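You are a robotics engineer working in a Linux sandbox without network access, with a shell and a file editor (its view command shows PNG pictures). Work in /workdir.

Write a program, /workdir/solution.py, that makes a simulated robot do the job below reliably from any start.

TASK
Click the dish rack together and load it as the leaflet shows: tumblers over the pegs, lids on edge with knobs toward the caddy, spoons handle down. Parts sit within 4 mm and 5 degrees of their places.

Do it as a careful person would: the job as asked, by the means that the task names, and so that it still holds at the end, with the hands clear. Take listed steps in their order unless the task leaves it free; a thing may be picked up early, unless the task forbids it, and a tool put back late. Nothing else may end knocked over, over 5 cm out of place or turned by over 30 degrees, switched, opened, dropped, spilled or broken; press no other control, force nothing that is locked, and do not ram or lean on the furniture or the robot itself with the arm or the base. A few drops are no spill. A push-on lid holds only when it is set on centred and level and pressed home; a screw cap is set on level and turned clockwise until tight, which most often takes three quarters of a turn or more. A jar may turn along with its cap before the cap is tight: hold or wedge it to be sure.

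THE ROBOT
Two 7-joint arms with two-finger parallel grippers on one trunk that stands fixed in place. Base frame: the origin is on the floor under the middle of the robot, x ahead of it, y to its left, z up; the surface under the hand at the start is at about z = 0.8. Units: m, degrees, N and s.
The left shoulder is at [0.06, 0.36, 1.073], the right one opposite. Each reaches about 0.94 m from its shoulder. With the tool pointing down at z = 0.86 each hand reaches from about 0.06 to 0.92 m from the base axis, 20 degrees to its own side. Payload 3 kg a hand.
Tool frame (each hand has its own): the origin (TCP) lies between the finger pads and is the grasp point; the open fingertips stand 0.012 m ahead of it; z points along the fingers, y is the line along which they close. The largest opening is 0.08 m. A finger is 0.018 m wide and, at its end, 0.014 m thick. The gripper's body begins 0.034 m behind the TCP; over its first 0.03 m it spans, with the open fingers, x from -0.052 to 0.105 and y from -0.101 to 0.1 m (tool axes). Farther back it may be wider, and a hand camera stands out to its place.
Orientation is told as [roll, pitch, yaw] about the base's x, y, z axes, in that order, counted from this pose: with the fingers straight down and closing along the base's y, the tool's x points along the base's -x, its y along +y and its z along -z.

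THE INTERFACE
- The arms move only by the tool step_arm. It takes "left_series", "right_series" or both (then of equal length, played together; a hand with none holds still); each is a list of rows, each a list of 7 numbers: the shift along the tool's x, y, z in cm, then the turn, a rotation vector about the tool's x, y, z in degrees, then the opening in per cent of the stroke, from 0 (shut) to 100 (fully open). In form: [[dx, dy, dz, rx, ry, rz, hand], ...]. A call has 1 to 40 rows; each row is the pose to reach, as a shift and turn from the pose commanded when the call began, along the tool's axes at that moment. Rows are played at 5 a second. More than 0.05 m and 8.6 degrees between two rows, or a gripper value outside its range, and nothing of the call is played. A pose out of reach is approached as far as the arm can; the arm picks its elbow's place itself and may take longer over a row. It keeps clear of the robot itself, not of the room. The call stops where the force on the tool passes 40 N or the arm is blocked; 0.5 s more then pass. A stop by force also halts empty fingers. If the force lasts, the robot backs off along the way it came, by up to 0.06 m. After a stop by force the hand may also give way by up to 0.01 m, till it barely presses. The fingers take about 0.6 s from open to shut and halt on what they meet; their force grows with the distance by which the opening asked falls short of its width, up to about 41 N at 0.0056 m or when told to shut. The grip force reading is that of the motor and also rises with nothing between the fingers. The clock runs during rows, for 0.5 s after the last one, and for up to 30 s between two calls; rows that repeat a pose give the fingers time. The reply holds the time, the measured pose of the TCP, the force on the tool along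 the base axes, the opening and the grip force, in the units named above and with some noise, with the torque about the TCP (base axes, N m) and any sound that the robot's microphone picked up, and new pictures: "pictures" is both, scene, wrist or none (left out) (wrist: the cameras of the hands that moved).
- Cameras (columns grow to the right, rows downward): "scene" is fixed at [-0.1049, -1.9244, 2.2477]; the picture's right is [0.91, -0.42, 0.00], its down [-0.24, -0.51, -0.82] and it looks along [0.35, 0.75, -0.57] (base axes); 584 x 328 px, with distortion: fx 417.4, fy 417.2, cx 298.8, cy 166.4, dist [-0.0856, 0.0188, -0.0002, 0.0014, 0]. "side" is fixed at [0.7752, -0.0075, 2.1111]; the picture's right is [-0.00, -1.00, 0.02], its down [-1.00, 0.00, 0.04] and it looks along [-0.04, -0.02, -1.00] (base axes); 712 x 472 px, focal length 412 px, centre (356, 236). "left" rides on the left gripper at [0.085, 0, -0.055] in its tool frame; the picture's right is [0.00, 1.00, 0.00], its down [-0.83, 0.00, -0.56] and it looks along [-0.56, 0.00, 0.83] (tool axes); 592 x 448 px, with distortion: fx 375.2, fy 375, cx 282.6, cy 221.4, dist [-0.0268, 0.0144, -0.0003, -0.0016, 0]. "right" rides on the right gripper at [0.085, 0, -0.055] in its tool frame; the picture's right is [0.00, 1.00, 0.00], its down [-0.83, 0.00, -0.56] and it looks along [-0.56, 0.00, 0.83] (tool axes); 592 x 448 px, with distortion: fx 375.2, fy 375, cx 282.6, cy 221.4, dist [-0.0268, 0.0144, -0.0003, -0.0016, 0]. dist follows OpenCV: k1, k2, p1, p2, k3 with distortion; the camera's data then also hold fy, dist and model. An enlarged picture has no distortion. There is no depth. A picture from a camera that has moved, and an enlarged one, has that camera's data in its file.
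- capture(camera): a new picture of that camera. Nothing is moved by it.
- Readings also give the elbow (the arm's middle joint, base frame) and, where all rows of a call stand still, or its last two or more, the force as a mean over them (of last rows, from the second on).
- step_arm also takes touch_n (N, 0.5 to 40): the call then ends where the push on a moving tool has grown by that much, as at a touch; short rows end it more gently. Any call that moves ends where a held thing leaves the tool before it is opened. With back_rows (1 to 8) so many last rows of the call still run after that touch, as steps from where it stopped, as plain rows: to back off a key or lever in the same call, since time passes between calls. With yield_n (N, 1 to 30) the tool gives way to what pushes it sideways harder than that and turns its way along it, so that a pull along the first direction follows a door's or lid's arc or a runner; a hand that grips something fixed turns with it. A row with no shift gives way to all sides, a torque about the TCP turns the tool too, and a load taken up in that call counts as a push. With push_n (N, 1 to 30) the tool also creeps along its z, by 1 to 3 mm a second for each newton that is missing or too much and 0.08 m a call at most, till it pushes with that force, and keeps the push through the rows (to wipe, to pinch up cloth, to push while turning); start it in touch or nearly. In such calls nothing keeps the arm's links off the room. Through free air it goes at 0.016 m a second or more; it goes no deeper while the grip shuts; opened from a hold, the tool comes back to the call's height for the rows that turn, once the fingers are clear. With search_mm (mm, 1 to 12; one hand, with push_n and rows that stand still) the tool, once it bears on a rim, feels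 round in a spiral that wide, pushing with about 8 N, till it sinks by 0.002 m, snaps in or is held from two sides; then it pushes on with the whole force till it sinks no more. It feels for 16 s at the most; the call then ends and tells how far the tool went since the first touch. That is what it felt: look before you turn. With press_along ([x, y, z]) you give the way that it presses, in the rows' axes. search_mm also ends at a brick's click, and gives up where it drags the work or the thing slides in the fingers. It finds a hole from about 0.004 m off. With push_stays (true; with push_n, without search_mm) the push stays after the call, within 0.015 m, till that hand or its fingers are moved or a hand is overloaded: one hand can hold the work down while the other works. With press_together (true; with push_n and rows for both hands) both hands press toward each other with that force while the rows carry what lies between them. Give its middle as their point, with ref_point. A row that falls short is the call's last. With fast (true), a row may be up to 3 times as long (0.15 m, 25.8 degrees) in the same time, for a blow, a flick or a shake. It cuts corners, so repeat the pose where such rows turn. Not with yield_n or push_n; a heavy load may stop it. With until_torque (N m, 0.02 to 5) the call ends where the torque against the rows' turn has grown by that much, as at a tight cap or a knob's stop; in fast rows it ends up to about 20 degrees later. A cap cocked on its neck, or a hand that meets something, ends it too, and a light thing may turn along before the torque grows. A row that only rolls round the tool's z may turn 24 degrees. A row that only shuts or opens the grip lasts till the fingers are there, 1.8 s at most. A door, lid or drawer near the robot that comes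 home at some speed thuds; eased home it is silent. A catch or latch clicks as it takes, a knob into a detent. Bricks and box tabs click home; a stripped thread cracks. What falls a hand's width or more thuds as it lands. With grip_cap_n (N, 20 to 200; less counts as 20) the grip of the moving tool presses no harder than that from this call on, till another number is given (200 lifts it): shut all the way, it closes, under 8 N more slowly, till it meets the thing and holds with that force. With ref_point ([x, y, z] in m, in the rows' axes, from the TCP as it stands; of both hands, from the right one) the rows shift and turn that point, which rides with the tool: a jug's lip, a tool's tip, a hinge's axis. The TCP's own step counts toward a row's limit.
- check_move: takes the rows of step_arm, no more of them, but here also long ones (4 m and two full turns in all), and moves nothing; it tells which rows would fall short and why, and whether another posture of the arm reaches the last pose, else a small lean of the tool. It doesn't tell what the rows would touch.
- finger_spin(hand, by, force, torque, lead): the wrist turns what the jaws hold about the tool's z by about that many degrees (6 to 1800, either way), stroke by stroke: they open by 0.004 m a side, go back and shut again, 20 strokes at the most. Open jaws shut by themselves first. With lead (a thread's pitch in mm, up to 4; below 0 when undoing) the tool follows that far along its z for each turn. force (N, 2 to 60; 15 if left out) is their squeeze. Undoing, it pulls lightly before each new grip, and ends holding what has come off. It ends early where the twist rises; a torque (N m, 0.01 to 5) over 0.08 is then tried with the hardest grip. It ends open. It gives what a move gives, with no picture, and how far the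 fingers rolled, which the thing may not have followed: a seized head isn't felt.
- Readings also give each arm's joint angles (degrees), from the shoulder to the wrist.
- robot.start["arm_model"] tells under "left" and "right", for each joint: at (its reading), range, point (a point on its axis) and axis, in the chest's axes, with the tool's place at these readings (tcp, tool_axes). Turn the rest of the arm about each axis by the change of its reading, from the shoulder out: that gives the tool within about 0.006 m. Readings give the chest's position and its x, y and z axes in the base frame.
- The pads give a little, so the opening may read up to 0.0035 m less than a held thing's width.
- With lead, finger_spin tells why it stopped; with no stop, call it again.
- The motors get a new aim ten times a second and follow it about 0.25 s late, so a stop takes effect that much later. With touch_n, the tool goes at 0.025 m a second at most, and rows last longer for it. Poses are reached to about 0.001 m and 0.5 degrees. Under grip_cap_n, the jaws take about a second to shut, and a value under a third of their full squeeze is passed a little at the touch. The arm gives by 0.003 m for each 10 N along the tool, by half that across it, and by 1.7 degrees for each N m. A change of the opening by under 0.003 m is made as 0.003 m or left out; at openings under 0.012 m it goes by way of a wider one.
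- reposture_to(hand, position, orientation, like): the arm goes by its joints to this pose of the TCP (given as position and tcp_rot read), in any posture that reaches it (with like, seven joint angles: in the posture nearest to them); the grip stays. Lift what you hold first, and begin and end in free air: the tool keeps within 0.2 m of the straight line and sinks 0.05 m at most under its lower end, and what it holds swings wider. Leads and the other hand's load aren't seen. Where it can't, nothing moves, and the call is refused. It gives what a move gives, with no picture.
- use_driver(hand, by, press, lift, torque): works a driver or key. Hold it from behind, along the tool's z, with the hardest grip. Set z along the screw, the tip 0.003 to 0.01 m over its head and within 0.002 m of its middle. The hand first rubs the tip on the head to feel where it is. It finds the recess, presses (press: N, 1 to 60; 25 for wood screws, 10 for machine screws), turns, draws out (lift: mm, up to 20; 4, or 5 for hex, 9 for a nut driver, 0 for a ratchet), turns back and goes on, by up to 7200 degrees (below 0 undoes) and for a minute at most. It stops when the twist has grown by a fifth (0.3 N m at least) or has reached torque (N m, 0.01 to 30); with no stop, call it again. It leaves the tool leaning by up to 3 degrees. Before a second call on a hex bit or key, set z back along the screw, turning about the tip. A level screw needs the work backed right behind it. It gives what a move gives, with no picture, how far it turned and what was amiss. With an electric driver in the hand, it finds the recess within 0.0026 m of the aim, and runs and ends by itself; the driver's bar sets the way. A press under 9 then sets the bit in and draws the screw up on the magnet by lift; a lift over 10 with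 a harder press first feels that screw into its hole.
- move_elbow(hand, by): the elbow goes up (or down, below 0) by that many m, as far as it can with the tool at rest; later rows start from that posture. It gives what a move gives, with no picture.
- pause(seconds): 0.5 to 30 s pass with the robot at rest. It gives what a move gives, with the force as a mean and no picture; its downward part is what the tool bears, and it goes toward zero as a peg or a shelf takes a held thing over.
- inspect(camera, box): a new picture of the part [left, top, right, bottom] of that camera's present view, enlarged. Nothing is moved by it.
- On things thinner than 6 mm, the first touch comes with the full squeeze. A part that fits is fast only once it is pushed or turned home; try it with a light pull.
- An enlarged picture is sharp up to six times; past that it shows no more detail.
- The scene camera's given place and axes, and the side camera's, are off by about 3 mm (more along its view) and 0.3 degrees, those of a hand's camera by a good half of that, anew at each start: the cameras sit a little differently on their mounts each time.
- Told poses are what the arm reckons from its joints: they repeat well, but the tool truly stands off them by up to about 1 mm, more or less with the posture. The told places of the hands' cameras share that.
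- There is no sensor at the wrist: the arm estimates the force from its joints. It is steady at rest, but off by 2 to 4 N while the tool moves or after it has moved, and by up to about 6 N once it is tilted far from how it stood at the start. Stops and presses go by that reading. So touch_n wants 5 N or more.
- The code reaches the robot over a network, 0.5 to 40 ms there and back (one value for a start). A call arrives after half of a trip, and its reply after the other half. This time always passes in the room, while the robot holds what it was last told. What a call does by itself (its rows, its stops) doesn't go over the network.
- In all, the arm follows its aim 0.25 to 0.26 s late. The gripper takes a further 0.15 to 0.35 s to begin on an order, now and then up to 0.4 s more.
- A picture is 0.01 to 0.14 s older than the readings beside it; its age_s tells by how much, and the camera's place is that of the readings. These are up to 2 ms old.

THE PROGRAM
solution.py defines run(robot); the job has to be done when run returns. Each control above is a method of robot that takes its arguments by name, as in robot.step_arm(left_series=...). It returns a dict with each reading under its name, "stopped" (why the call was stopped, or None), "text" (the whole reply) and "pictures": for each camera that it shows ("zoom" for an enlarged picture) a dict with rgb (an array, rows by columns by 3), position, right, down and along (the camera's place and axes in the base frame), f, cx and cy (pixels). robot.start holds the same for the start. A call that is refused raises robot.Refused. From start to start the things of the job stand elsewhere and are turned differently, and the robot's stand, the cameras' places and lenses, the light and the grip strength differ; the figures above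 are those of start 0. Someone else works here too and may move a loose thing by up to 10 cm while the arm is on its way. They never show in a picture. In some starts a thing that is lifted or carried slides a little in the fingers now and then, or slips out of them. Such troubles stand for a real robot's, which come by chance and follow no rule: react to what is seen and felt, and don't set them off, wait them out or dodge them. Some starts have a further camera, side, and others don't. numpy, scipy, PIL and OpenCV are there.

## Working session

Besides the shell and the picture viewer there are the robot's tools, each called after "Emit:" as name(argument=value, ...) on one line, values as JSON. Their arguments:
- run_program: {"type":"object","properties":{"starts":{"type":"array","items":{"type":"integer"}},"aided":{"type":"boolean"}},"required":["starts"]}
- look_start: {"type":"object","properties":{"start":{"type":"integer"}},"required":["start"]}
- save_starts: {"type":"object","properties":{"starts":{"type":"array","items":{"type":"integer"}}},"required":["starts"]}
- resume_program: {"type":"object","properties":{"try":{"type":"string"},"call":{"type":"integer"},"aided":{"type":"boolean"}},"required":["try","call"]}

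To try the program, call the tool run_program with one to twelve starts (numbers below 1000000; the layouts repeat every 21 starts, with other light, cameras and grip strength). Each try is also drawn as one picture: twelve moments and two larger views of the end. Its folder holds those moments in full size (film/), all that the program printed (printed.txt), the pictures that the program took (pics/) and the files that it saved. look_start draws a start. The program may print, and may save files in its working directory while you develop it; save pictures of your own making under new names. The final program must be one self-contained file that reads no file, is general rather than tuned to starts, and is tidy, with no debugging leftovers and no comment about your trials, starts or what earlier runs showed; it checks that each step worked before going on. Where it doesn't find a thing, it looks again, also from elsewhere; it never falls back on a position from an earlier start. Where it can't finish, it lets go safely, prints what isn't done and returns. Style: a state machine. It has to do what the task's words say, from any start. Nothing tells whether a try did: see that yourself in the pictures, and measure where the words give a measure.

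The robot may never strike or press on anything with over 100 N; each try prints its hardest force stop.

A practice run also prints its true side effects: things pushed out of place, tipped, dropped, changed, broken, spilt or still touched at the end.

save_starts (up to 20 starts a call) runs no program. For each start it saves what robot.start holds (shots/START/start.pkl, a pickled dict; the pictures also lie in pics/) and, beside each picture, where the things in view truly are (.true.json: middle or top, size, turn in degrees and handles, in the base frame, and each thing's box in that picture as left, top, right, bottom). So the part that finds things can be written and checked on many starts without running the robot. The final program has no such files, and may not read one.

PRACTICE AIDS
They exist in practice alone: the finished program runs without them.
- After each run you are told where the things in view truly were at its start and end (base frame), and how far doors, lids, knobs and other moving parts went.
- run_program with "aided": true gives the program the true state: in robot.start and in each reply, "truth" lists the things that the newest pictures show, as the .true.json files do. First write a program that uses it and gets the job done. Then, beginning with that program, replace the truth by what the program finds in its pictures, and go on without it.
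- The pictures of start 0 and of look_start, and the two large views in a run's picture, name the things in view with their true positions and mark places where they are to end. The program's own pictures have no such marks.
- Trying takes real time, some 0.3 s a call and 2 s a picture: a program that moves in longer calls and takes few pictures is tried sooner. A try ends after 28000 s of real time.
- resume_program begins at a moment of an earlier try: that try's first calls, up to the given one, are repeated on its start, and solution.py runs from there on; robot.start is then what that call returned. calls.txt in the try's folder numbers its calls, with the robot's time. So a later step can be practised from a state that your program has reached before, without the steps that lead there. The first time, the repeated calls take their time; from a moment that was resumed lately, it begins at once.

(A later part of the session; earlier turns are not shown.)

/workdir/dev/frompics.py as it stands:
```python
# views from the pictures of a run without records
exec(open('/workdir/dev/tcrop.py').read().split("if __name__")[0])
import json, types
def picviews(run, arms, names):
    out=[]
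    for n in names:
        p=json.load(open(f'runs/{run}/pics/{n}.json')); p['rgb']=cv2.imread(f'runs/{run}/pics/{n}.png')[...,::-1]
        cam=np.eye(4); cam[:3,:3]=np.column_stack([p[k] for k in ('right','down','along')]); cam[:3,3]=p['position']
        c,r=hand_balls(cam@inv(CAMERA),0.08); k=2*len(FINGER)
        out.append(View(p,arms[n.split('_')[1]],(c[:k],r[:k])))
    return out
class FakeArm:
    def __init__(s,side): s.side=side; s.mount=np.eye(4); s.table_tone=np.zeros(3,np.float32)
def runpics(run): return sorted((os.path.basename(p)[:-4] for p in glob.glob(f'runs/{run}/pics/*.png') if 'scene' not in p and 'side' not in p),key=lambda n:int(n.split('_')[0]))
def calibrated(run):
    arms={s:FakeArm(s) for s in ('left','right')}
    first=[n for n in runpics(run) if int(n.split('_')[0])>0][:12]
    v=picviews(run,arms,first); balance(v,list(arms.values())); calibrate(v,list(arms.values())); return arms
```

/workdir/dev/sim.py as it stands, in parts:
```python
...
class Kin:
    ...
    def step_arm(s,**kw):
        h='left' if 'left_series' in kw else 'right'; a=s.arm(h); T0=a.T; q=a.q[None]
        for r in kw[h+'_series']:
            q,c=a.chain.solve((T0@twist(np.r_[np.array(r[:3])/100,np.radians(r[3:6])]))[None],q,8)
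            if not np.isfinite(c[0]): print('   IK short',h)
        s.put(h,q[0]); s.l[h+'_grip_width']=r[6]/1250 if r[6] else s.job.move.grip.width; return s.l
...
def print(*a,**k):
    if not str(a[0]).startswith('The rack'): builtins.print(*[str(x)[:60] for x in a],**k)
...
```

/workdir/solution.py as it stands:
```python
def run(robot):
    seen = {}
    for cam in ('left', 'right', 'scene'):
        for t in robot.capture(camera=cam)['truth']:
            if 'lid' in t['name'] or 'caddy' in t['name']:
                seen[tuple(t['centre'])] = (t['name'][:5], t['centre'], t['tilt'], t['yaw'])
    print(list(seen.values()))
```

```bash
cd /workdir && cp sol_v12.py solution.py && OMP_NUM_THREADS=1 python dev/t404.py 047_start331 0.76 -0.11 0; cat dev/scene.py; cat dev/pics3.py
```

```text
510.3 409_right                         |                         |                         |                        
513.0 412_right                         |                         |                         |                        
522.0 419_right   2.8 [-0.8 2.6] s0.70 |                         |                         |                        
547.0 436_right                         |                         |                         |                        
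550.9 439_right                         |                         |                         |                        
559.7 446_right                         |   2.8 [-2.4 2.0] s0.55 |                         |                        
589.2 464_right   1.3 [-1.2 2.3] s0.64 |   0.6 [-0.7 1.6] s0.57 |                         |                        
592.3 467_right   1.4 [-1.3 2.1] s0.64 |                         |                         |                        
601.2 475_right   1.4 [-0.8 2.8] s0.66 |   0.8 [0.1 1.4] s0.67 |   1.5 [-0.7 0.8] s0.59 |                        
624.7 491_right   0.7 [-0.2 1.7] s0.56 |   1.5 [-0.5 1.4] s0.62 |                         |                        
627.9 495_right   0.8 [-0.5 1.8] s0.56 |   1.4 [-1.1 1.4] s0.61 |                         |                        
637.0 502_right   0.9 [-0.3 1.6] s0.55 |   1.7 [-0.3 1.6] s0.63 |   1.4 [-0.1 0.8] s0.56 |                        
693.2 536_right                         |   0.4 [-0.8 2.3] s0.59 |  -0.6 [-0.4 1.6] s0.66 |                        
694.4 539_right                         |                         |  -0.6 [-0.2 1.7] s0.78 |                        
703.1 547_right                         |   1.1 [-1.2 2.6] s0.57 |  -0.3 [-0.4 1.6] s0.73 |   0.5 [-0.4 0.4] s0.56
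747.2 564_right                         |   1.4 [-0.8 2.7] s0.63 |                         |   9.6 [-2.4 3.1] s0.57
748.3 567_right                         |   1.8 [-1.5 2.7] s0.69 |                         |   9.9 [-3.3 3.1] s0.60
757.0 574_right                         |   1.2 [-0.8 2.8] s0.56 |                         |                        
815.5 598_right                         |   1.8 [-1.1 2.4] s0.59 |                         |   9.1 [-2.6 3.2] s0.60
816.7 601_right                         |                         |                         |   9.2 [-3.1 3.4] s0.66
825.2 608_right                         |   1.7 [-1.2 2.4] s0.61 |                         |                        
886.0 630_right                         |                         |                         |  10.2 [-2.5 3.0] s0.57
887.2 633_right                         |   1.5 [-1.2 1.7] s0.56 |                         |                        
896.0 640_right                         |                         |                         |                        
954.6 660_right                         |   1.7 [-0.7 2.2] s0.68 |                         |   9.3 [-1.7 2.8] s0.58
955.9 663_right                         |   1.7 [-1.1 2.1] s0.59 |                         |  11.1 [-4.0 2.0] s0.68
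964.8 670_right                         |   1.7 [-0.7 2.3] s0.67 |                         |                        
1025.1 690_right                         |   2.2 [-1.0 2.1] s0.72 |  11.1 [-3.7 2.4] s0.60 |   9.9 [-3.0 2.6] s0.58
1026.3 693_right                         |   2.1 [-1.1 2.1] s0.69 |  11.0 [-3.5 2.4] s0.66 |   8.4 [-3.3 4.1] s0.62
1035.3 700_right                         |   2.1 [-1.2 2.1] s0.70 |  11.0 [-2.8 2.5] s0.60 |                        
# rebuild a job from the pictures of a run without records: job=scene(run, base xy yaw, filled seats, last n pictures)
exec(open('/workdir/dev/frompics.py').read())
import resource
def peak(): return resource.getrusage(resource.RUSAGE_SELF).ru_maxrss//1024
def first_things(run,arms):
    path=f'/tmp/first_{run}.pkl'
    if not os.path.exists(path):
        sc=Scan(picviews(run,arms,[n for n in runpics(run) if int(n.split('_')[0])>0][:12])); sc.find_furnishings()
        for kind in SEARCH_ORDER: sc.find(kind,sum(s.kind is kind for s in leaflet()))
        p=[t.T for t in sc.known if t.kind is PANEL]
        sc.known.append(Thing(HOLDER, pose(*sum(p)[:2, 3] / 2, TABLE, rz=heading(p[0]))))
        pickle.dump([(t.kind.name,t.T) for t in sc.known],open(path,'wb'))
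    return [Thing(KINDS[k],T) for k,T in pickle.load(open(path,'rb'))]
def scene(run,base,filled,names,spot):
    arms=calibrated(run); first=first_things(run,arms)
    start=pickle.load(open('shots/%d/start.pkl'%(int(run.split('start')[1])%21),'rb'))
    job=Job(types.SimpleNamespace(start=start,Refused=KeyError)); seats=job.seats
    seats[0].thing=Thing(BASE,pose(base[0],base[1],TABLE,rz=base[2]))
    for s in seats[1:filled]: s.thing=Thing(s.kind,s.T)
    job.cell.things=job.rack+[t for t in first if t.kind in (MAT,STAND,HOLDER)]
    views=picviews(run,arms,names); job.tour=lambda: views; job.surveys=1; job.in_doubt=True; job.last_seen=np.array(spot)
    print('before',peak(),'MB'); t=time.time(); job.survey(); print('survey %.0fs'%(time.time()-t),peak(),'MB')
    print(*[f'{x.kind.name}{R1(x.middle)}{heading(x.T):.0f}{" z"+R1(x.T[:3,2],1) if x.fallen else ""};' for x in job.cell.things if x not in job.rack],*['MISSING '+k.name for k in SEARCH_ORDER if job.missing(k)])
    return job,views
import sys, cv2, numpy as np
run=sys.argv[1]; ims=[]
for n in sys.argv[2:]:
    im=cv2.imread(f'/workdir/runs/{run}/pics/{n}.png'); cv2.putText(im,n,(5,20),0,0.6,(0,255,255),2); ims.append(im)
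while len(ims)%3: ims.append(np.zeros_like(ims[0]))
cv2.imwrite('/workdir/v/c.png',np.vstack([np.hstack(ims[k:k+3]) for k in range(0,len(ims),3)]))
```

View /workdir/runs/051_start331/film.png

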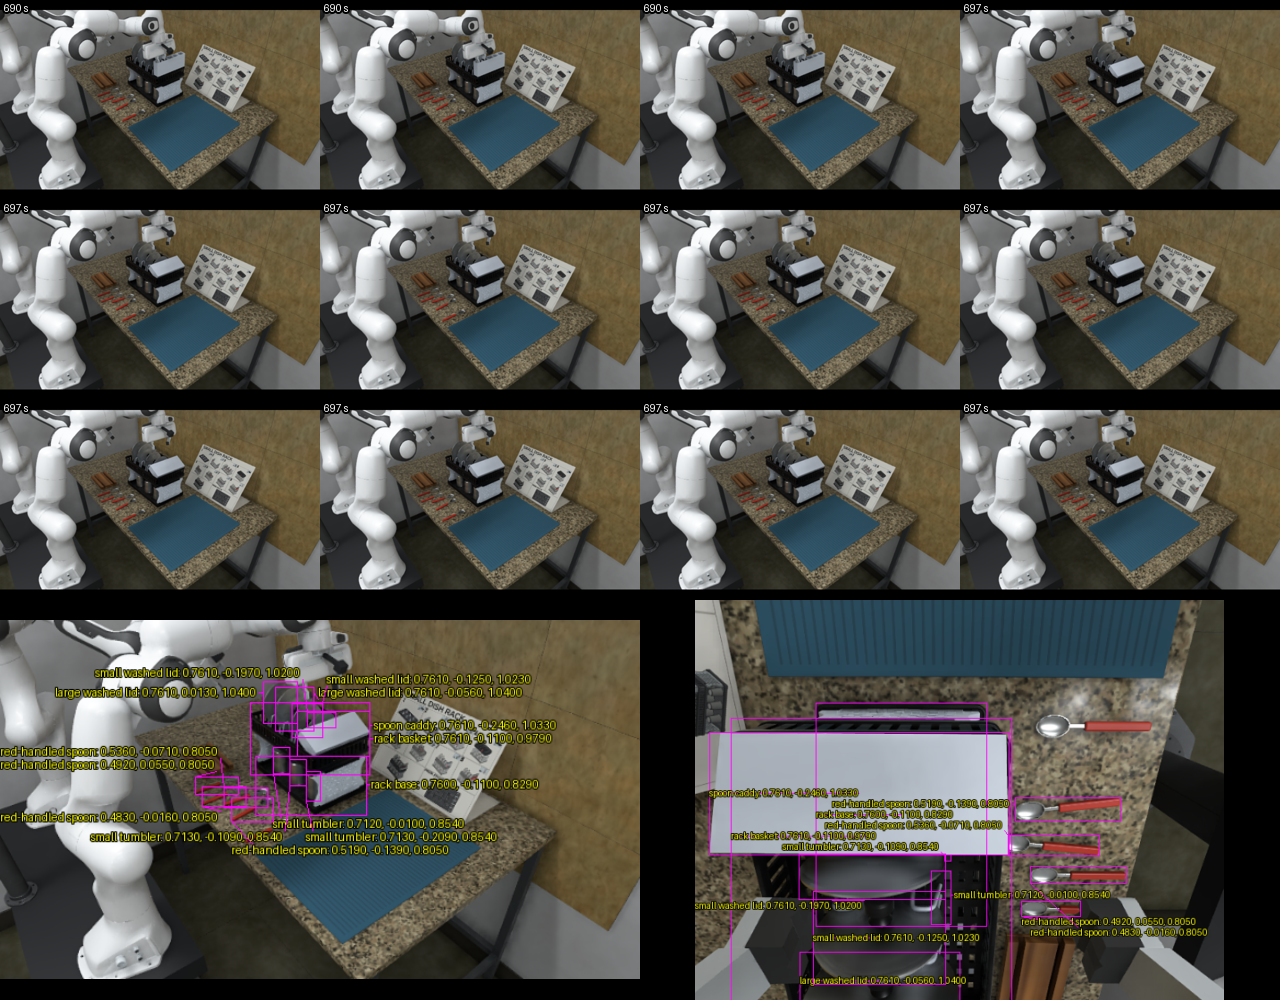

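```bash
cd /workdir && cat dev/wrap.py; echo ------; cat dev/e32.py; echo ------; cat dev/drop.py; echo -----; cat dev/t402.py; echo ----; cat dev/t400.py; cat dev/seg.sh
```

```text
# ================= development wrapper (not part of the final program)
import os as _os, pickle as _pickle, time as _time, zlib as _zlib, traceback as _tb
RESUME = THINGS = EXP = None
_os.makedirs('rec', exist_ok=True)
_log = open('log.txt', 'w')
def LOG(*a): _log.write(' '.join(str(x) for x in a) + '\n'); _log.flush()
def R1(v, k=1000): return '[' + ' '.join('%.1f' % (x * k) for x in v) + ']'
KINDS = {k.name: k for k in list(globals().values()) if isinstance(k, Kind)}
KINDS['mat with the leaflet behind it'] = MAT
class Spy:
    def __init__(s, robot): s._r = robot; s.start = robot.start; s.Refused = robot.Refused; s.n = 0; s.truth = []; s.t = 0
    def __getattr__(s, name):
        def f(**kw):
            try: l = getattr(s._r, name)(**kw)
            except s.Refused as e:
                LOG('  REFUSED', name, str(e)[:300]); raise
            s.n += 1; s.t = l.get('time_s', s.t)
            if 'truth' in l and l.get('pictures'): s.truth = l['truth']
            h = kw.get('hand') or ('left' if 'left_series' in kw else 'right' if 'right_series' in kw else None)
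            if h:
                extra = [x[:200] for x in l['text'].split('\n') if not x.startswith(('left_', 'right_', 'chest', 'time_s', 'pictures', 'left joints', 'right joints', 'stops so far', 'truth'))]
                LOG(f"  #{s.n} t={l['time_s']} {h[0]} {name[:4]} p={l[h+'_position']} r={l[h+'_tcp_rot']} F={l[h+'_force']} w={l[h+'_grip_width']}", *extra)
                if any('heard' in x and 'snap' not in x for x in extra): print(f'  #{s.n}', *[x[:40] for x in extra])
            return l
        return f
_look = Arm.look
def look(self):
    v = _look(self); v.n = self.cell.robot.n; v.truth = self.cell.robot.truth; v.tool = self.T; return v
Arm.look = look
def pack(v):
    d = dict(v.__dict__); d['arm'] = v.arm.side; d['tone'] = v.arm.table_tone; d['mount'] = v.arm.mount
    d['robot_depth'] = _zlib.compress(v.robot_depth.astype(np.float16).tobytes()); d['rgb'] = cv2.imencode('.png', v.rgb)[1]; return d
_fit, _seen, TAG = fit, set(), ['']
def fit(views, guesses, others=(), exact=None, **kw):
    out = _fit(views, guesses, others, exact, **kw)
    if TAG[0] != 'survey':
        if views[0].n not in _seen:
            _seen.add(views[0].n)
            _pickle.dump(dict(views=[pack(v) for v in views], guesses=[([(t.kind.name, t.T) for t in g.things], g.slack, g.frame) for g in guesses],
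                              others=[(t.kind.name, t.T) for t in others if all(t not in g.things for g in guesses)], exact=exact is not None),
                         open(f'rec/{views[0].n:04d}_{TAG[0]}_{guesses[0].things[0].kind.name.split()[-1]}.pkl', 'wb'))
        txt = []
        for g, m in zip(guesses, out):
            d = untwist(inv(g.frame) @ m.move @ g.frame); txt.append(f'{g.things[0].kind.name} {R1(d[:3])} {R1(d[3:], 57.3)} s={m.support:.2f} n={int(100*m.weakest)}')
        LOG(f'    fit@{views[0].n}', TAG[0], ' | '.join(txt))
    return out
_Scan = Scan
class Scan(_Scan):
    def __init__(s, views, *a, **k):
        _pickle.dump(dict(views=[pack(v) for v in views], guesses=[], others=[(t.kind.name, t.T) for t in a[0]], exact=False), open(f'rec/{views[0].n:04d}_survey.pkl', 'wb'))
        _Scan.__init__(s, views, *a, **k)
class DevJob(Job):
    def note(s, *a): print(*a); LOG(*a)
    def save(s):
        c = s.cell
        _pickle.dump(dict(things=[(t.kind.name, t.T) for t in c.things], seats=[c.things.index(x.thing) if x.thing else None for x in s.seats],
                          arms=[(a.mount, a.table_tone, a.opening) for a in c.arms], start={k: v for k, v in s.start0.items() if k != 'pictures'}),
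                     open(f'rec/state{c.robot.n:04d}.pkl', 'wb'))
for _name in [n for n, f in vars(Job).items() if callable(f) and n in 'survey choose approach grasp carry hand_over set_down align insert release check recover put_aside inspect finish'.split()]:
    def _wrap(name):
        def state(s):
            TAG[0] = name; LOG('STATE', name, s.seat.name if s.seat else '')
            if name == 'choose': s.save()
            t = _time.time()
            seat = s.seat
            try: nxt = getattr(Job, name)(s)
            except Trouble as e: LOG('TROUBLE', e); print(f'#{s.cell.robot.n}', s.seat.name if s.seat else '', end=' '); raise
            if name == 'survey': s.note('survey', s.surveys, 'missing', [k.name for k in SEARCH_ORDER if sum(t.kind is k for t in s.cell.things) < sum(x.kind is k for x in s.seats)]); LOG(*[f'{t.kind.name}{R1(t.middle)}{heading(t.T):.0f}' for t in s.cell.things])
            if name == 'choose' and s.move and nxt == s.approach:
                m = s.move; s.head = f"#{s.cell.robot.n} {s.seat.name}{' HAND' if m.onward else ' PARK' if s.parks else ''} {m.arm.side[0]}{[g is m.grip for g in [*m.thing.kind.grips, *m.thing.kind.spares]].index(True)}/{m.cost:.0f}{' scoop%.0f' % apart(m.take.grip.T, m.grip.T)[1] if m.take.heave.any() else ''}"; (s.note if m.thing.fallen else LOG)(s.head, R1(m.thing.middle), R1(m.end[:3, 3]))
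            if name == 'check':
                th = s.move.thing
                if seat.carrier and not s.parks:
                    d = carry(inv(seat.carrier.thing.T), th.middle) - carry(seat.offset, th.kind.solid.middle)
                    (LOG if seat.thing else s.note)(s.head, R1(d), '%.1f' % seat.miss(th)[1], '' if seat.thing else 'REJECTED')
                else: LOG(s.head, R1(th.middle[:2]), '%.0f' % heading(th.T))
            if name == 'insert' and nxt == s.align: s.note(f'#{s.cell.robot.n} jam', seat.name)
            return nxt
        state.__name__ = name
        return state
    setattr(DevJob, _name, _wrap(_name))
def run(robot):
    spy = Spy(robot); t0 = _time.time(); cv2.setNumThreads(1)
    try:
        import ctypes
            for name in ('openblas_set_num_threads', 'openblas_set_num_threads64_', 'scipy_openblas_set_num_threads', 'scipy_openblas_set_num_threads64_'):
                if hasattr(ctypes.CDLL(lib), name): getattr(ctypes.CDLL(lib), name)(1); LOG('one thread', lib, _os.environ.get('OMP_NUM_THREADS'))
    except Exception as e: LOG('threads', e)
    if RESUME:
        d = _pickle.load(open(RESUME, 'rb')); spy.start = d['start']; spy.n = int(RESUME[-8:-4])
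    job = DevJob(spy); job.start0 = spy.start
    if RESUME:
        c = job.cell; c.reading = robot.start; c.things = [Thing(KINDS[k], T) for k, T in d['things']]
        for x, k in zip(job.seats, d['seats']): x.thing = None if k is None else c.things[k]
        if not job.find(STAND): c.things.append(Thing(STAND, job.find(MAT)[0].T @ pose(0.29, 0.34)))
        for a, v in zip(c.arms, d['arms']): a.mount, a.table_tone, a.opening = v
        job.surveys = 1; first = job.survey
        def once(): del job.survey; return job.choose
        job.survey = once
    if THINGS:
        rack = [(x, x.thing) for x in job.seats if x.thing]; hold = job.find(HOLDER)
        c.things = [Thing(KINDS[k], T) for k, T in _pickle.load(open(THINGS, 'rb'))]
        for x, old in rack: x.thing = min(job.find(old.kind), key=lambda t: norm(t.middle - old.middle))
    (EXP or DevJob.run)(job)
    print('calls', spy.n, 'sim', spy.t, 'real %.0f' % (_time.time() - t0))
------

RESUME = '/workdir/dev/state0640.pkl'
------

# ---- practice only: let go of things in mid carry
DROPS = lambda rng: []      # seat names
STOP_AFTER = STOP_SEAT = None           # end the run after so many surveys
_carry, _survey, _choose = DevJob.carry, DevJob.survey, DevJob.choose
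def carry_(s):
    if not hasattr(s, 'rng'):
        s.rng = np.random.default_rng(int(abs(s.start0['left_position'][0] * 1e4 + s.start0['right_position'][1] * 1e7)) + SEED)
        s.drops = list(DROPS(s.rng))
    if s.seat.name in s.drops and not s.in_doubt:
        s.drops.remove(s.seat.name)
        arm = s.move.arm; route = arm.route(s.move.leave.q_loaded, [])
        legs = np.array([norm(b - a) ** 0.5 for a, b in zip([arm.q] + route, route)])
        at = s.rng.uniform(0.05, 0.85) * legs.sum(); k = int(np.searchsorted(np.cumsum(legs), at)); share = 1 - (np.cumsum(legs)[k] - at) / legs[k]
        for q in route[:k]:
            T = arm.chain.forward(q)[0][0]; s.cell.call('reposture_to', hand=arm.side, position=T[:3, 3].tolist(), orientation=roll_pitch_yaw(T), like=q.tolist())
        n = max(int(np.abs(route[k] - arm.q).max() / 8), 6); u = (1 - np.cos(np.pi * np.arange(1, n + 1) / n)) / 2
        Ts = arm.chain.forward(arm.q + u[:, None] * (route[k] - arm.q))[0]; T0 = arm.chain.forward(arm.q)[0][0]; rows = []
        for T, x in zip(Ts, u):
            d = untwist(inv(T0) @ T); rows.append([*(100 * d[:3]), *np.degrees(d[3:]), 0 if x < share else min(100, 1250 * (s.move.grip.width + 0.008))])
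        rows = np.array(rows + rows[-1:] * 3).tolist()
        s.note('DROP', s.seat.name, f'leg {k + 1}/{len(route)} share {share:.2f}', R1(Ts[np.searchsorted(u, share)][:3, 3]))
        s.cell.call('step_arm', **{arm.side + '_series': rows}, fast=True, pictures='none')
        arm.nudge((0, 0, 0.05)); arm.load = None
        raise Trouble('dropped on purpose')
    return _carry(s)
carry_.__name__ = 'carry'; DevJob.carry = carry_
def choose_(s):
    if STOP_AFTER and s.surveys >= STOP_AFTER or s.seat and s.seat.name == STOP_SEAT: s.save(); return None
    return _choose(s)
choose_.__name__ = 'choose'; DevJob.choose = choose_
def survey_(s):
    nxt = _survey(s)
    return s.choose if STOP_AFTER and s.surveys >= STOP_AFTER else nxt
survey_.__name__ = 'survey'; DevJob.survey = survey_
SEED = 0
SKIP = lambda job: ()
DevJob.seat = property(lambda s: next((x for x in s.seats if not x.thing and not (s.surveys and x.name in SKIP(s))), None))
-----
exec(open('/workdir/dev/scene.py').read())
run='045_start326'; names=runpics(run)
job,views=scene(run,(0.762,-0.101,0),19,[n for n in names if 645<=int(n.split('_')[0])<=681],(0.52,-0.17))
c=job.cell; arms=[v.arm for v in (views[0],views[-1])]
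pickle.dump(dict(things=[(t.kind.name,t.T) for t in c.things],seats=[c.things.index(x.thing) if x.thing else None for x in job.seats],
   arms=[(a.mount,a.table_tone,0.08) for a in arms],start={k:v for k,v in c.robot.start.items() if k!='pictures'}),open('/tmp/state0640.pkl','wb'))
t=time.time()
try:
    job.choose(); m=job.move
    while m: print(m.arm.side,'%.1f'%m.cost,R1(m.grip.T[:3,3]),R1(m.grip.T[:3,2],1),R1(m.end[:3,3])); m=m.onward
except Trouble as e: print(e)
print(time.time()-t)
----
import glob, pickle, types, sys, time
exec(''.join(open(p).read() for p in sorted(glob.glob('/workdir/src/*.py'))))
KINDS={k.name:k for k in list(globals().values()) if isinstance(k,Kind)}
def load(path):
    d=pickle.load(open(path,'rb'))
    job=Job(types.SimpleNamespace(start=d['start'],Refused=KeyError)); c=job.cell
    c.things=[Thing(KINDS[k],T) for k,T in d['things']]
    for x,k in zip(job.seats,d['seats']): x.thing=None if k is None else c.things[k]
    return job
if __name__=='__main__':
    job=load('runs/044_start7/rec/state0130.pkl'); c=job.cell
    seat=job.seats[9]; th=job.find(BASKET)[0]
    t=time.time(); m=by_way_of_hand(c,th,[seat.T@e for e in seat.entries]); print(time.time()-t)
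    if m:
        print(m.cost,m.end[:3,3], m.grip.T[:3,3], m.onward.grip.T[:3,3])
        g,o=m.arm,m.onward.arm
        c.reading=dict(c.reading); c.reading[g.side+'_joint angles']=m.leave.q_loaded; c.reading[g.side+'_grip_width']=0.005
        th.T=m.end
        for q in (m.onward.take.q_empty,m.onward.take.q_loaded):
            ce,r=o.body(q)
            print('gap',o.gaps(q), 'things',c.gaps(ce,r), 'other', (cdist(ce[0],g.body(g.q)[0][0])-r[:,None]-g.body(g.q)[1]).min())
# seg.sh RUN a b
awk -v a="$2" -v b="$3" 'match($0,/#[0-9]+ /){n=substr($0,RSTART+1,RLENGTH-2)+0} n>=a && n<=b {print}' runs/$1/log.txt | cut -c1-${4:-200} | grep -v '^mat\['
```

```bash
cd /workdir && cat src/20_vision.py | sed -n 1,330p
```

```text
# ---------------------------------------------------------------- pictures

GLOBE = unit([p for p in itertools.product(range(-2, 3), repeat=3) if any(p)])
LYING_SLACK = (0.01, 0.01, 0.0005, 0.3, 0.3, 8)
FALLEN_SLACK = (0.01, 0.01, 0.01, 10, 10, 10)
ASLANT_SLACK = (0.004, 0.004, 0.003, 3, 3, 3)
VIEW_SLACK = (0.0004, 0.0004, 0.0004, 0.06, 0.06, 0.06)
OTHER_ARM_SLACK = (0.0015, 0.0015, 0.001, 0.2, 0.2, 0.2)


class View:
    """A picture of a hand camera, with the balls of the robot that may stand in it."""

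    def __init__(self, picture, arm, balls):
        self.rgb = np.ascontiguousarray(picture["rgb"])
        self.height, self.width = self.rgb.shape[:2]
        self.focal = np.array([picture["f"], picture.get("fy", picture["f"])], float)
        self.centre = np.array([picture["cx"], picture["cy"]], float) - 0.5
        self.dist = np.array(picture.get("dist", np.zeros(5)), float)
        self.told = np.eye(4)
        axes = np.column_stack([picture[k] for k in ("right", "down", "along")])
        self.told[:3, :3] = Rotation.from_matrix(axes).as_matrix()
        self.told[:3, 3] = picture["position"]
        self.arm = arm
        self.robot_depth = np.full((self.height, self.width), np.inf, np.float32)
        centres, radii = self.local(balls[0]), balls[1] + 0.003
        for k in np.argsort(-centres[:, 2]):
            if centres[k, 2] > 0:
                self.fill(self.robot_depth, centres[k] + radii[k] * GLOBE, centres[k, 2])

    @property
    def T(self):
        return self.told @ self.arm.mount

    def local(self, points):
        return carry(inv(self.T), points)

    def pixels(self, local):
        depth = np.maximum(local[..., 2], 0.005)
        x, y = local[..., 0] / depth, local[..., 1] / depth
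        k1, k2, p1, p2, k3 = self.dist
        r = np.minimum(x * x + y * y, 1.5)
        near = r < 1.5
        bent = np.stack([x * k + near * (2 * p1 * x * y + p2 * (r + 2 * x * x)),
                         y * k + near * (p1 * (r + 2 * y * y) + 2 * p2 * x * y)], -1)
        return bent * self.focal + self.centre

    def project(self, points):
        return self.pixels(self.local(points))

    def fill(self, image, local, value):
        corners = cv2.convexHull(np.round(np.clip(self.pixels(local), -2e4, 2e4) * 8).astype(np.int32))
        cv2.fillConvexPoly(image, corners, float(value), shift=3)

    def lookup(self, image, uv):
        u, v = np.moveaxis(np.round(np.clip(uv, 0, (self.width - 1, self.height - 1))).astype(int), -1, 0)
        return image[v, u]

    def sees(self, points, things=()):
        """Which points are in the picture and hidden neither by the robot nor by these things."""
        local = self.local(points)
        uv = self.pixels(local)
        seen = (local[..., 2] > 0.02) & (uv > 3).all(-1) & (uv < (self.width - 4, self.height - 4)).all(-1)
        seen &= self.lookup(self.robot_depth, uv) > local[..., 2]
        for thing in things:
            seen[seen] = ~thing.hides(self.T[:3, 3], points[seen])
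        return seen

    def layer(self, mix):
        """The picture, smoothed a little, as a mix of its colours or, with no mix, in colour."""
        rgb = cv2.GaussianBlur(self.rgb.astype(np.float32) / 255, (0, 0), 0.7)
        return rgb if mix is None else rgb @ np.array(mix, np.float32)

    def tones(self):
        """Lightness, blueness and redness of each pixel against the bare table, as log ratios."""
        log = np.log(cv2.GaussianBlur(self.rgb.astype(np.float32), (0, 0), 1.0) + 6)
        return log @ np.array([(1 / 3, -1, 1), (1 / 3, 0, -1), (1 / 3, 1, 0)], np.float32) - self.arm.table_tone


def sample(image, uv):
    uv = uv.astype(np.float32)
    return cv2.remap(image, uv[..., 0], uv[..., 1], cv2.INTER_LINEAR, borderMode=cv2.BORDER_REPLICATE)


def outline(view, pieces, T, others, spacing=3.0):
    """Visible points on the outer contour of the pieces: their place on the thing and their normal in the picture."""
    points, normals = [np.zeros((0, 3))], [np.zeros((0, 2))]
    covered = np.zeros((view.height, view.width), np.uint8)
    eye = inv(view.T) @ T
    for piece in pieces:
        local = carry(eye, piece)
        uv = view.pixels(local)
        if local[:, 2].min() < 0.01 or (uv.max(0) < 0).any() or (uv.min(0) > (view.width, view.height)).any():
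            continue
        view.fill(covered, local, 1)
        a = cv2.convexHull(uv.astype(np.float32), returnPoints=False).ravel()
        b = np.roll(a, -1)
        edges = uv[b] - uv[a]
        lengths = norm(edges, axis=1) + 1e-9
        ends = np.cumsum(lengths)
        marks = np.arange(spacing / 2, min(ends[-1], 2e4), spacing)
        k = np.searchsorted(ends, marks)
        share = (1 - (ends[k] - marks) / lengths[k])[:, None]
        za, zb = local[a[k], 2:], local[b[k], 2:]
        share = share * za / (share * za + (1 - share) * zb)
        points.append(piece[a[k]] * (1 - share) + piece[b[k]] * share)
        normal = np.c_[edges[k, 1], -edges[k, 0]] / lengths[k, None]
        normals.append(normal * np.sign(((uv[a[k]] - uv.mean(0)) * normal).sum(1))[:, None])
    points, normals = np.vstack(points), np.vstack(normals)
    beside = view.pixels(carry(eye, points)) + 2.0 * normals
    outer = np.flatnonzero(view.lookup(covered, beside) == 0)
    outer = outer[np.unique(np.floor(beside[outer] / (0.8 * spacing)) @ (1, 1e5), return_index=True)[1]]
    outer = outer[view.sees(carry(T, points[outer]), others)]
    return points[outer], normals[outer]


def edge_offsets(image, uv, normals, reach):
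    """How far along each normal the picture's edge lies, and how strong it is."""
    steps = np.arange(-reach - 1.5, reach + 1.6, 0.5)
    tangents = normals[:, ::-1] * (1, -1)
    line = uv[:, None] + steps[None, :, None] * normals[:, None]
    profile = sum(sample(image, line + side * tangents[:, None]) for side in (-1.3, 0, 1.3)) / 3
    fall = profile[:, :-4] - profile[:, 4:]
    fall = norm(fall, axis=-1) / 1.4 if fall.ndim == 3 else fall
    steps = steps[2:-2]
    peak = (fall[:, 1:-1] >= fall[:, :-2]) & (fall[:, 1:-1] > fall[:, 2:])
    k = 1 + np.argmax(peak * fall[:, 1:-1] * np.exp(-0.5 * (steps[1:-1] / reach) ** 2), axis=1)
    rows = np.arange(len(k))
    before, here, after = fall[rows, k - 1], fall[rows, k], fall[rows, k + 1]
    offset = steps[k] + np.clip(0.25 * (after - before) / np.maximum(2 * here - before - after, 1e-6), -0.5, 0.5)
    return offset, np.maximum(here, 0) * peak[rows, k - 1]


@dataclass
class Guess:
    """Things that, as one body, may be off by slack (m and degrees) along and about the axes of a frame."""
    things: list
    slack: tuple
    frame: np.ndarray = None

    def __post_init__(self):
        if self.frame is None:
            self.frame = pose(*self.things[0].middle)

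    def move(self, step):
        return self.frame @ twist(step) @ inv(self.frame)


@dataclass
class Match:
    """The move that fits, the share of the contour that the pictures bear out, and the length of that contour.

    Weakest is that share among the stretches of contour that fix the least certain level direction.
    """
    move: np.ndarray
    support: float = 0.0
    weakest: float = 0.0
    length: int = 0

    @property
    def proof(self):
        return min(self.support, self.weakest + 0.15)


def fit(views, guesses, others=(), exact=None, reach=0.006):
    """Find how the guessed things must move for their marks to lie on the edges in the pictures.

    Every view but the exact one may be a little off as a whole, the more so if it is the other arm's.
    """
    movers = guesses + [Guess([], (0,) * 6 if view is exact else VIEW_SLACK if exact is None or view.arm is exact.arm
                              else OTHER_ARM_SLACK, guesses[0].frame) for view in views]
    others = [other for other in others if all(other not in guess.things for guess in guesses)]
    sigma = np.concatenate([np.r_[mover.slack[:3], np.radians(mover.slack[3:])] for mover in movers]) + 1e-7
    offset = np.zeros((len(movers), 6))
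    layer = functools.cache(View.layer)
    for reach in reach / 2 ** np.arange(round(math.log2(reach / 0.0004))):
        moves = [np.array([mover.move(now + step) for step in 1e-5 * np.eye(7, 6, -1)])
                 for mover, now in zip(movers, offset)]
        parts = [(g, thing.T, Thing(thing.kind, moves[g][0] @ thing.T))
                 for g, guess in enumerate(guesses) for thing in guess.things]
        rows, facts, swelling = [], [], []
        for (g, guessed, thing), (v, view) in itertools.product(parts, enumerate(views, len(guesses))):
            screens = others + thing.screens + [other for _, _, other in parts if other is not thing]
            T = moves[v][0] @ thing.T
            for pieces, stuff in thing.kind.marks:
                points, normals = outline(view, pieces, T, screens)
                if len(points) < 6:
                    continue
                local = view.local(carry(T, points))
                uv, zoom = view.pixels(local), view.focal[0] / np.median(local[:, 2])
                span = float(np.clip(reach * zoom, 2.5, 20))
                miss, strength = edge_offsets(layer(view, stuff.edge), uv, normals, span)
                row = np.zeros((len(miss), len(movers), 6))
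                for k, nudged in ((g, moves[v][0] @ moves[g][1:] @ guessed), (v, moves[v][1:] @ thing.T)):
                    row[:, k] = ((view.project(carry(nudged, points)) - uv) * normals).sum(2).T * 1e5
                rows.append(row.reshape(len(miss), -1))
                facts.append(np.broadcast_arrays(miss, np.clip(strength / 0.04 - 0.3, 0, 1), span / 3.5, g))
                swelling.append(0.2 + 0.0002 * zoom)
        if not rows:
            return [Match(np.eye(4)) for _ in guesses]
        miss, weight, scale, owner = np.hstack(facts)
        J = np.c_[np.vstack(rows), np.repeat(np.eye(len(rows)), [len(row) for row in rows], 0)]
        stiffness = np.r_[sigma, swelling] ** -2
        pull = stiffness * np.r_[offset.ravel(), np.zeros(len(rows))]
        step = np.zeros(J.shape[1])
        for _ in range(8):
            w = 0.1 * weight / (scale ** 2 + (miss - J @ step) ** 2)
            step = np.linalg.solve(J.T * w @ J + np.diag(stiffness), J.T * w @ miss - pull)
        offset = offset + step[:offset.size].reshape(-1, 6)
    borne = weight * (np.abs(miss - J @ step) < 1.4 * scale)
    matches = []
    for g, guess in enumerate(guesses):
        level = unit(J[owner == g, 6 * g:6 * g + 3]) @ guess.frame[:2, :3].T
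        shares = eigvalsh(level.T * borne[owner == g] @ level, level.T @ level + np.eye(2))
        support = borne[owner == g].sum() / max(len(level), 1)
        matches.append(Match(guess.move(offset[g]), support, shares[0], len(level)))
    return matches


def settle(views, thing, others, slack, exact=None):
    """Fit a thing that stands level or, if that is borne out clearly better, lies aslant as on the mat's edge."""
    match, = fit(views, [Guess([thing], slack)], others, exact)
    if match.support < 0.8:
        aslant, = fit(views, [Guess([thing], ASLANT_SLACK)], others, exact)
        sunk = not thing.fallen and (thing.middle - carry(aslant.move, thing.middle))[2] > 0.003
        if aslant.support > match.support + 0.1 and not sunk:
            return aslant
    return match


# ---------------------------------------------------------------- the table seen from above

class Plan:
    """A grid over the table, in which pictures are redrawn as if seen from straight above."""

    def __init__(self, grain, low=(0.36, -0.92), high=(1.2, 0.66)):
        self.grain, self.low = grain, np.array(low)
        self.xy = np.stack(np.meshgrid(*(np.arange(a, b, grain) for a, b in zip(low, high)), indexing="ij"), -1)

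    def locate(self, view, height):
        """The pixels of the grid's points at a height, and which of them the view sees steeply enough."""
        points = np.dstack([self.xy, np.full(self.xy.shape[:2], TABLE + height)])
        seen = view.T[2, 3] - TABLE > 0.6 * norm(points - view.T[:3, 3], axis=-1)
        uv = np.zeros(self.xy.shape, np.float32)
        uv[seen] = view.project(points[seen])
        seen[seen] = view.sees(points[seen])
        return uv, seen

    def redraw(self, view, image):
        uv, seen = self.locate(view, 0.0)
        return sample(image, uv), seen


def grain_matches(plan, first, second):
    """Places where a patch of the table's grain lies in two redrawn pictures."""
    (a, seen_a), (b, seen_b) = first, second
    both = cv2.erode((seen_a & seen_b).astype(np.uint8), np.ones((37, 37)), borderValue=0)
    pairs = []
    for i, j in np.argwhere(both[::28, ::28]) * 28:
        score = cv2.matchTemplate(b[i - 18:i + 19, j - 18:j + 19], a[i - 11:i + 12, j - 11:j + 12],
                                  cv2.TM_CCOEFF_NORMED)
        u, v = np.unravel_index(score.argmax(), score.shape)
        if score[u, v] > 0.75 and 0 < u < 14 and 0 < v < 14:
            peak = score[u - 1:u + 2, v - 1:v + 2]
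            slope = np.array([peak[2, 1] - peak[0, 1], peak[1, 2] - peak[1, 0]]) / 2
            skew = (peak[0, 2] + peak[2, 0] - peak[0, 0] - peak[2, 2]) / 4
            bend = np.array([[2 * peak[1, 1] - peak[0, 1] - peak[2, 1], skew],
                             [skew, 2 * peak[1, 1] - peak[1, 0] - peak[1, 2]]])
            if np.linalg.eigvalsh(bend)[0] > 0.04:
                shift = np.linalg.solve(bend, slope) + (u - 7, v - 7)
                pairs.append((plan.xy[i, j], plan.xy[i, j] + plan.grain * shift))
    return np.array(pairs).reshape(-1, 2, 2)


def calibrate(views, arms):
    """Correct the cameras' mounts so that all pictures agree on where the table's grain lies."""
    plan = Plan(0.0012)
    drawn = [plan.redraw(view, view.layer(BLACK.edge)) for view in views]
    unknowns = 6 * (len(arms) + len(views))
    rows, misses = [np.zeros((0, unknowns))], [np.zeros(0)]
    for a, b in itertools.combinations(range(len(views)), 2):
        pairs = grain_matches(plan, drawn[a], drawn[b])
        J = np.zeros((len(pairs), 2, unknowns))
        for k, spots, sign in ((a, pairs[:, 0], 1), (b, pairs[:, 1], -1)):
            rays = views[k].local(np.c_[spots, np.full(len(spots), TABLE)])
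            for n, step in enumerate(1e-5 * np.eye(6)):
                T = views[k].T @ twist(step)
                along = rays @ T[:3, :3].T
                moved = T[:2, 3] + along[:, :2] * (TABLE - T[2, 3]) / along[:, 2:]
                for first in (arms.index(views[k].arm), len(arms) + k):
                    J[:, :, 6 * first + n] += sign * (moved - spots) * 1e5
        rows.append(J.reshape(-1, unknowns))
        misses.append((pairs[:, 1] - pairs[:, 0]).ravel())
    J, miss = np.vstack(rows), np.concatenate(misses)
    sigma = np.repeat([0.0018, 0.003] * len(arms) + [0.0003, 0.0004] * len(views), 3)
    fix = np.zeros(unknowns)
    for scale in np.geomspace(0.003, 0.0003, 10):
        w = 0.3 * scale ** 2 / (scale ** 2 + (miss - J @ fix) ** 2) ** 2
        fix = np.linalg.solve(J.T * w @ J + np.diag(sigma ** -2), J.T * w @ miss)
    for k, arm in enumerate(arms):
        arm.mount = arm.mount @ twist(fix[6 * k:6 * k + 6])


def balance(views, arms):
    """Take each camera's colour of the bare table, which is the commonest warm tone on it."""
    plan = Plan(0.008, (0.44, -0.65), (0.95, 0.48))
    for arm in arms:
        drawn = [plan.redraw(view, view.tones()) for view in views if view.arm is arm]
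        tones = np.vstack([tone[seen] for tone, seen in drawn])
        warm = np.abs(tones[:, 1] - np.percentile(tones[:, 1], 22)) < 0.12
        arm.table_tone = arm.table_tone + np.median(tones[warm], 0)


# ---------------------------------------------------------------- finding things

LEVEL = 0.008


def ground(things, spots):
    """The height at which what falls on these spots comes to lie: on the table or in the basket."""
    height = np.full(spots.shape[:-1], TABLE)
    for basket in (thing for thing in things if thing.kind is BASKET):
        inside = (np.abs((spots - basket.T[:2, 3]) @ basket.T[:2, :2]) < BASKET.solid.high[:2]).all(-1)
        height[inside] = basket.T[2, 3] + 0.019
    return height
```

```bash
cd /workdir && cat > solution.py <<'EOF'
def run(robot):
    def show(r, tag):
        print(tag, [(t['name'][:5], t['centre'], t['tilt'], t['yaw']) for t in r.get('truth', []) if 'caddy' in t['name'] or 'small washed' in t['name']])
    show(robot.start, 'start')
    show(robot.capture(camera='scene'), 'scene')
    r = robot.step_arm(left_series=[[0, 0, -2, 0, 0, 0, 0]], pictures='none'); show(r, 'step')
    r = robot.pause(seconds=1); show(r, 'pause')
    show(robot.capture(camera='scene'), 'scene')
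    print([t for t in r['truth'] if 'red-h' in t['name']][:1])
EOF
```

```text
(no output)
```

Emit:
resume_program(try="047_start331", call=495, aided=true)

```text
start 331: the program ran to its end; ended at 694 s after 4 calls; force stops 0; side effects: drain caddy is still touched; picture: runs/052_start331/film.png
truly, at the start (base frame, m): rack base middle [0.757, -0.117, 0.829], turned -177.0 degrees; small tumbler middle [0.462, -0.404, 0.844], turned -90.0 degrees; small tumbler middle [0.462, -0.509, 0.844], turned -90.0 degrees; small tumbler middle [0.463, -0.614, 0.844], turned -90.0 degrees; small tumbler middle [0.557, -0.404, 0.844], turned -90.0 degrees; small tumbler middle [0.557, -0.509, 0.844], turned -90.0 degrees; small tumbler middle [0.558, -0.614, 0.844], turned -90.0 degrees; rack basket middle [0.905, 0.289, 0.837], turned -4.0 degrees; large washed lid middle [0.852, -0.416, 0.823], turned -90.0 degrees; large washed lid middle [0.853, -0.601, 0.823], turned -90.0 degrees; small washed lid middle [0.682, -0.423, 0.823], turned -90.0 degrees; small washed lid middle [0.683, -0.588, 0.823], turned -90.0 degrees; spoon caddy middle [0.667, 0.406, 0.842], turned -75.0 degrees; red-handled spoon middle [0.492, 0.055, 0.805], turned 88.0 degrees; red-handled spoon middle [0.483, -0.016, 0.805], turned 90.0 degrees; red-handled spoon middle [0.536, -0.071, 0.805], turned 85.0 degrees
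truly, at the end (base frame, m): rack base middle [0.76, -0.11, 0.829], turned -180.0 degrees; small tumbler middle [0.808, -0.109, 0.854], turned 1.0 degrees; small tumbler middle [0.712, -0.01, 0.854], turned -102.0 degrees; small tumbler middle [0.713, -0.209, 0.854], turned 15.0 degrees; small tumbler middle [0.809, -0.209, 0.854], turned -1.0 degrees; small tumbler middle [0.713, -0.109, 0.854], turned -76.0 degrees; rack basket middle [0.761, -0.11, 0.979], turned -180.0 degrees; large washed lid middle [0.761, 0.014, 1.04], turned -180.0 degrees; large washed lid middle [0.761, -0.056, 1.04], turned 180.0 degrees; small washed lid middle [0.761, -0.125, 1.023], turned 180.0 degrees; small washed lid middle [0.761, -0.196, 1.023], turned 175.0 degrees; spoon caddy middle [0.762, -0.27, 1.067], turned -180.0 degrees; red-handled spoon middle [0.492, 0.055, 0.805], turned 88.0 degrees; red-handled spoon middle [0.483, -0.016, 0.805], turned 90.0 degrees; red-handled spoon middle [0.536, -0.071, 0.805], turned 85.0 degrees; red-handled spoon middle [0.519, -0.139, 0.805], turned 97.0 degrees
start [('small', [0.761, -0.125, 1.023], 91, 180.0), ('small', [0.761, -0.196, 1.023], 91, 175.0), ('spoon', [0.762, -0.269, 1.067], 1, -180.0)]
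scene [('small', [0.761, -0.125, 1.023], 91, 180.0), ('small', [0.761, -0.196, 1.023], 91, 175.0), ('spoon', [0.762, -0.269, 1.067], 1, -180.0)]
step [('small', [0.761, -0.125, 1.023], 91, 180.0), ('small', [0.761, -0.196, 1.023], 91, 175.0), ('spoon', [0.762, -0.27, 1.067], 1, -180.0)]
pause [('small', [0.761, -0.125, 1.023], 91, 180.0), ('small', [0.761, -0.196, 1.023], 91, 175.0), ('spoon', [0.762, -0.27, 1.067], 1, -180.0)]
scene [('small', [0.761, -0.125, 1.023], 91, 180.0), ('small', [0.761, -0.196, 1.023], 91, 175.0), ('spoon', [0.762, -0.27, 1.067], 1, -180.0)]
[{'name': 'red-handled spoon', 'centre': [0.492, 0.055, 0.805], 'size': [0.031, 0.01, 0.158], 'yaw': 88.0, 'tilt': 90, 'foot_top_z': [0.8, 0.81]}]
```

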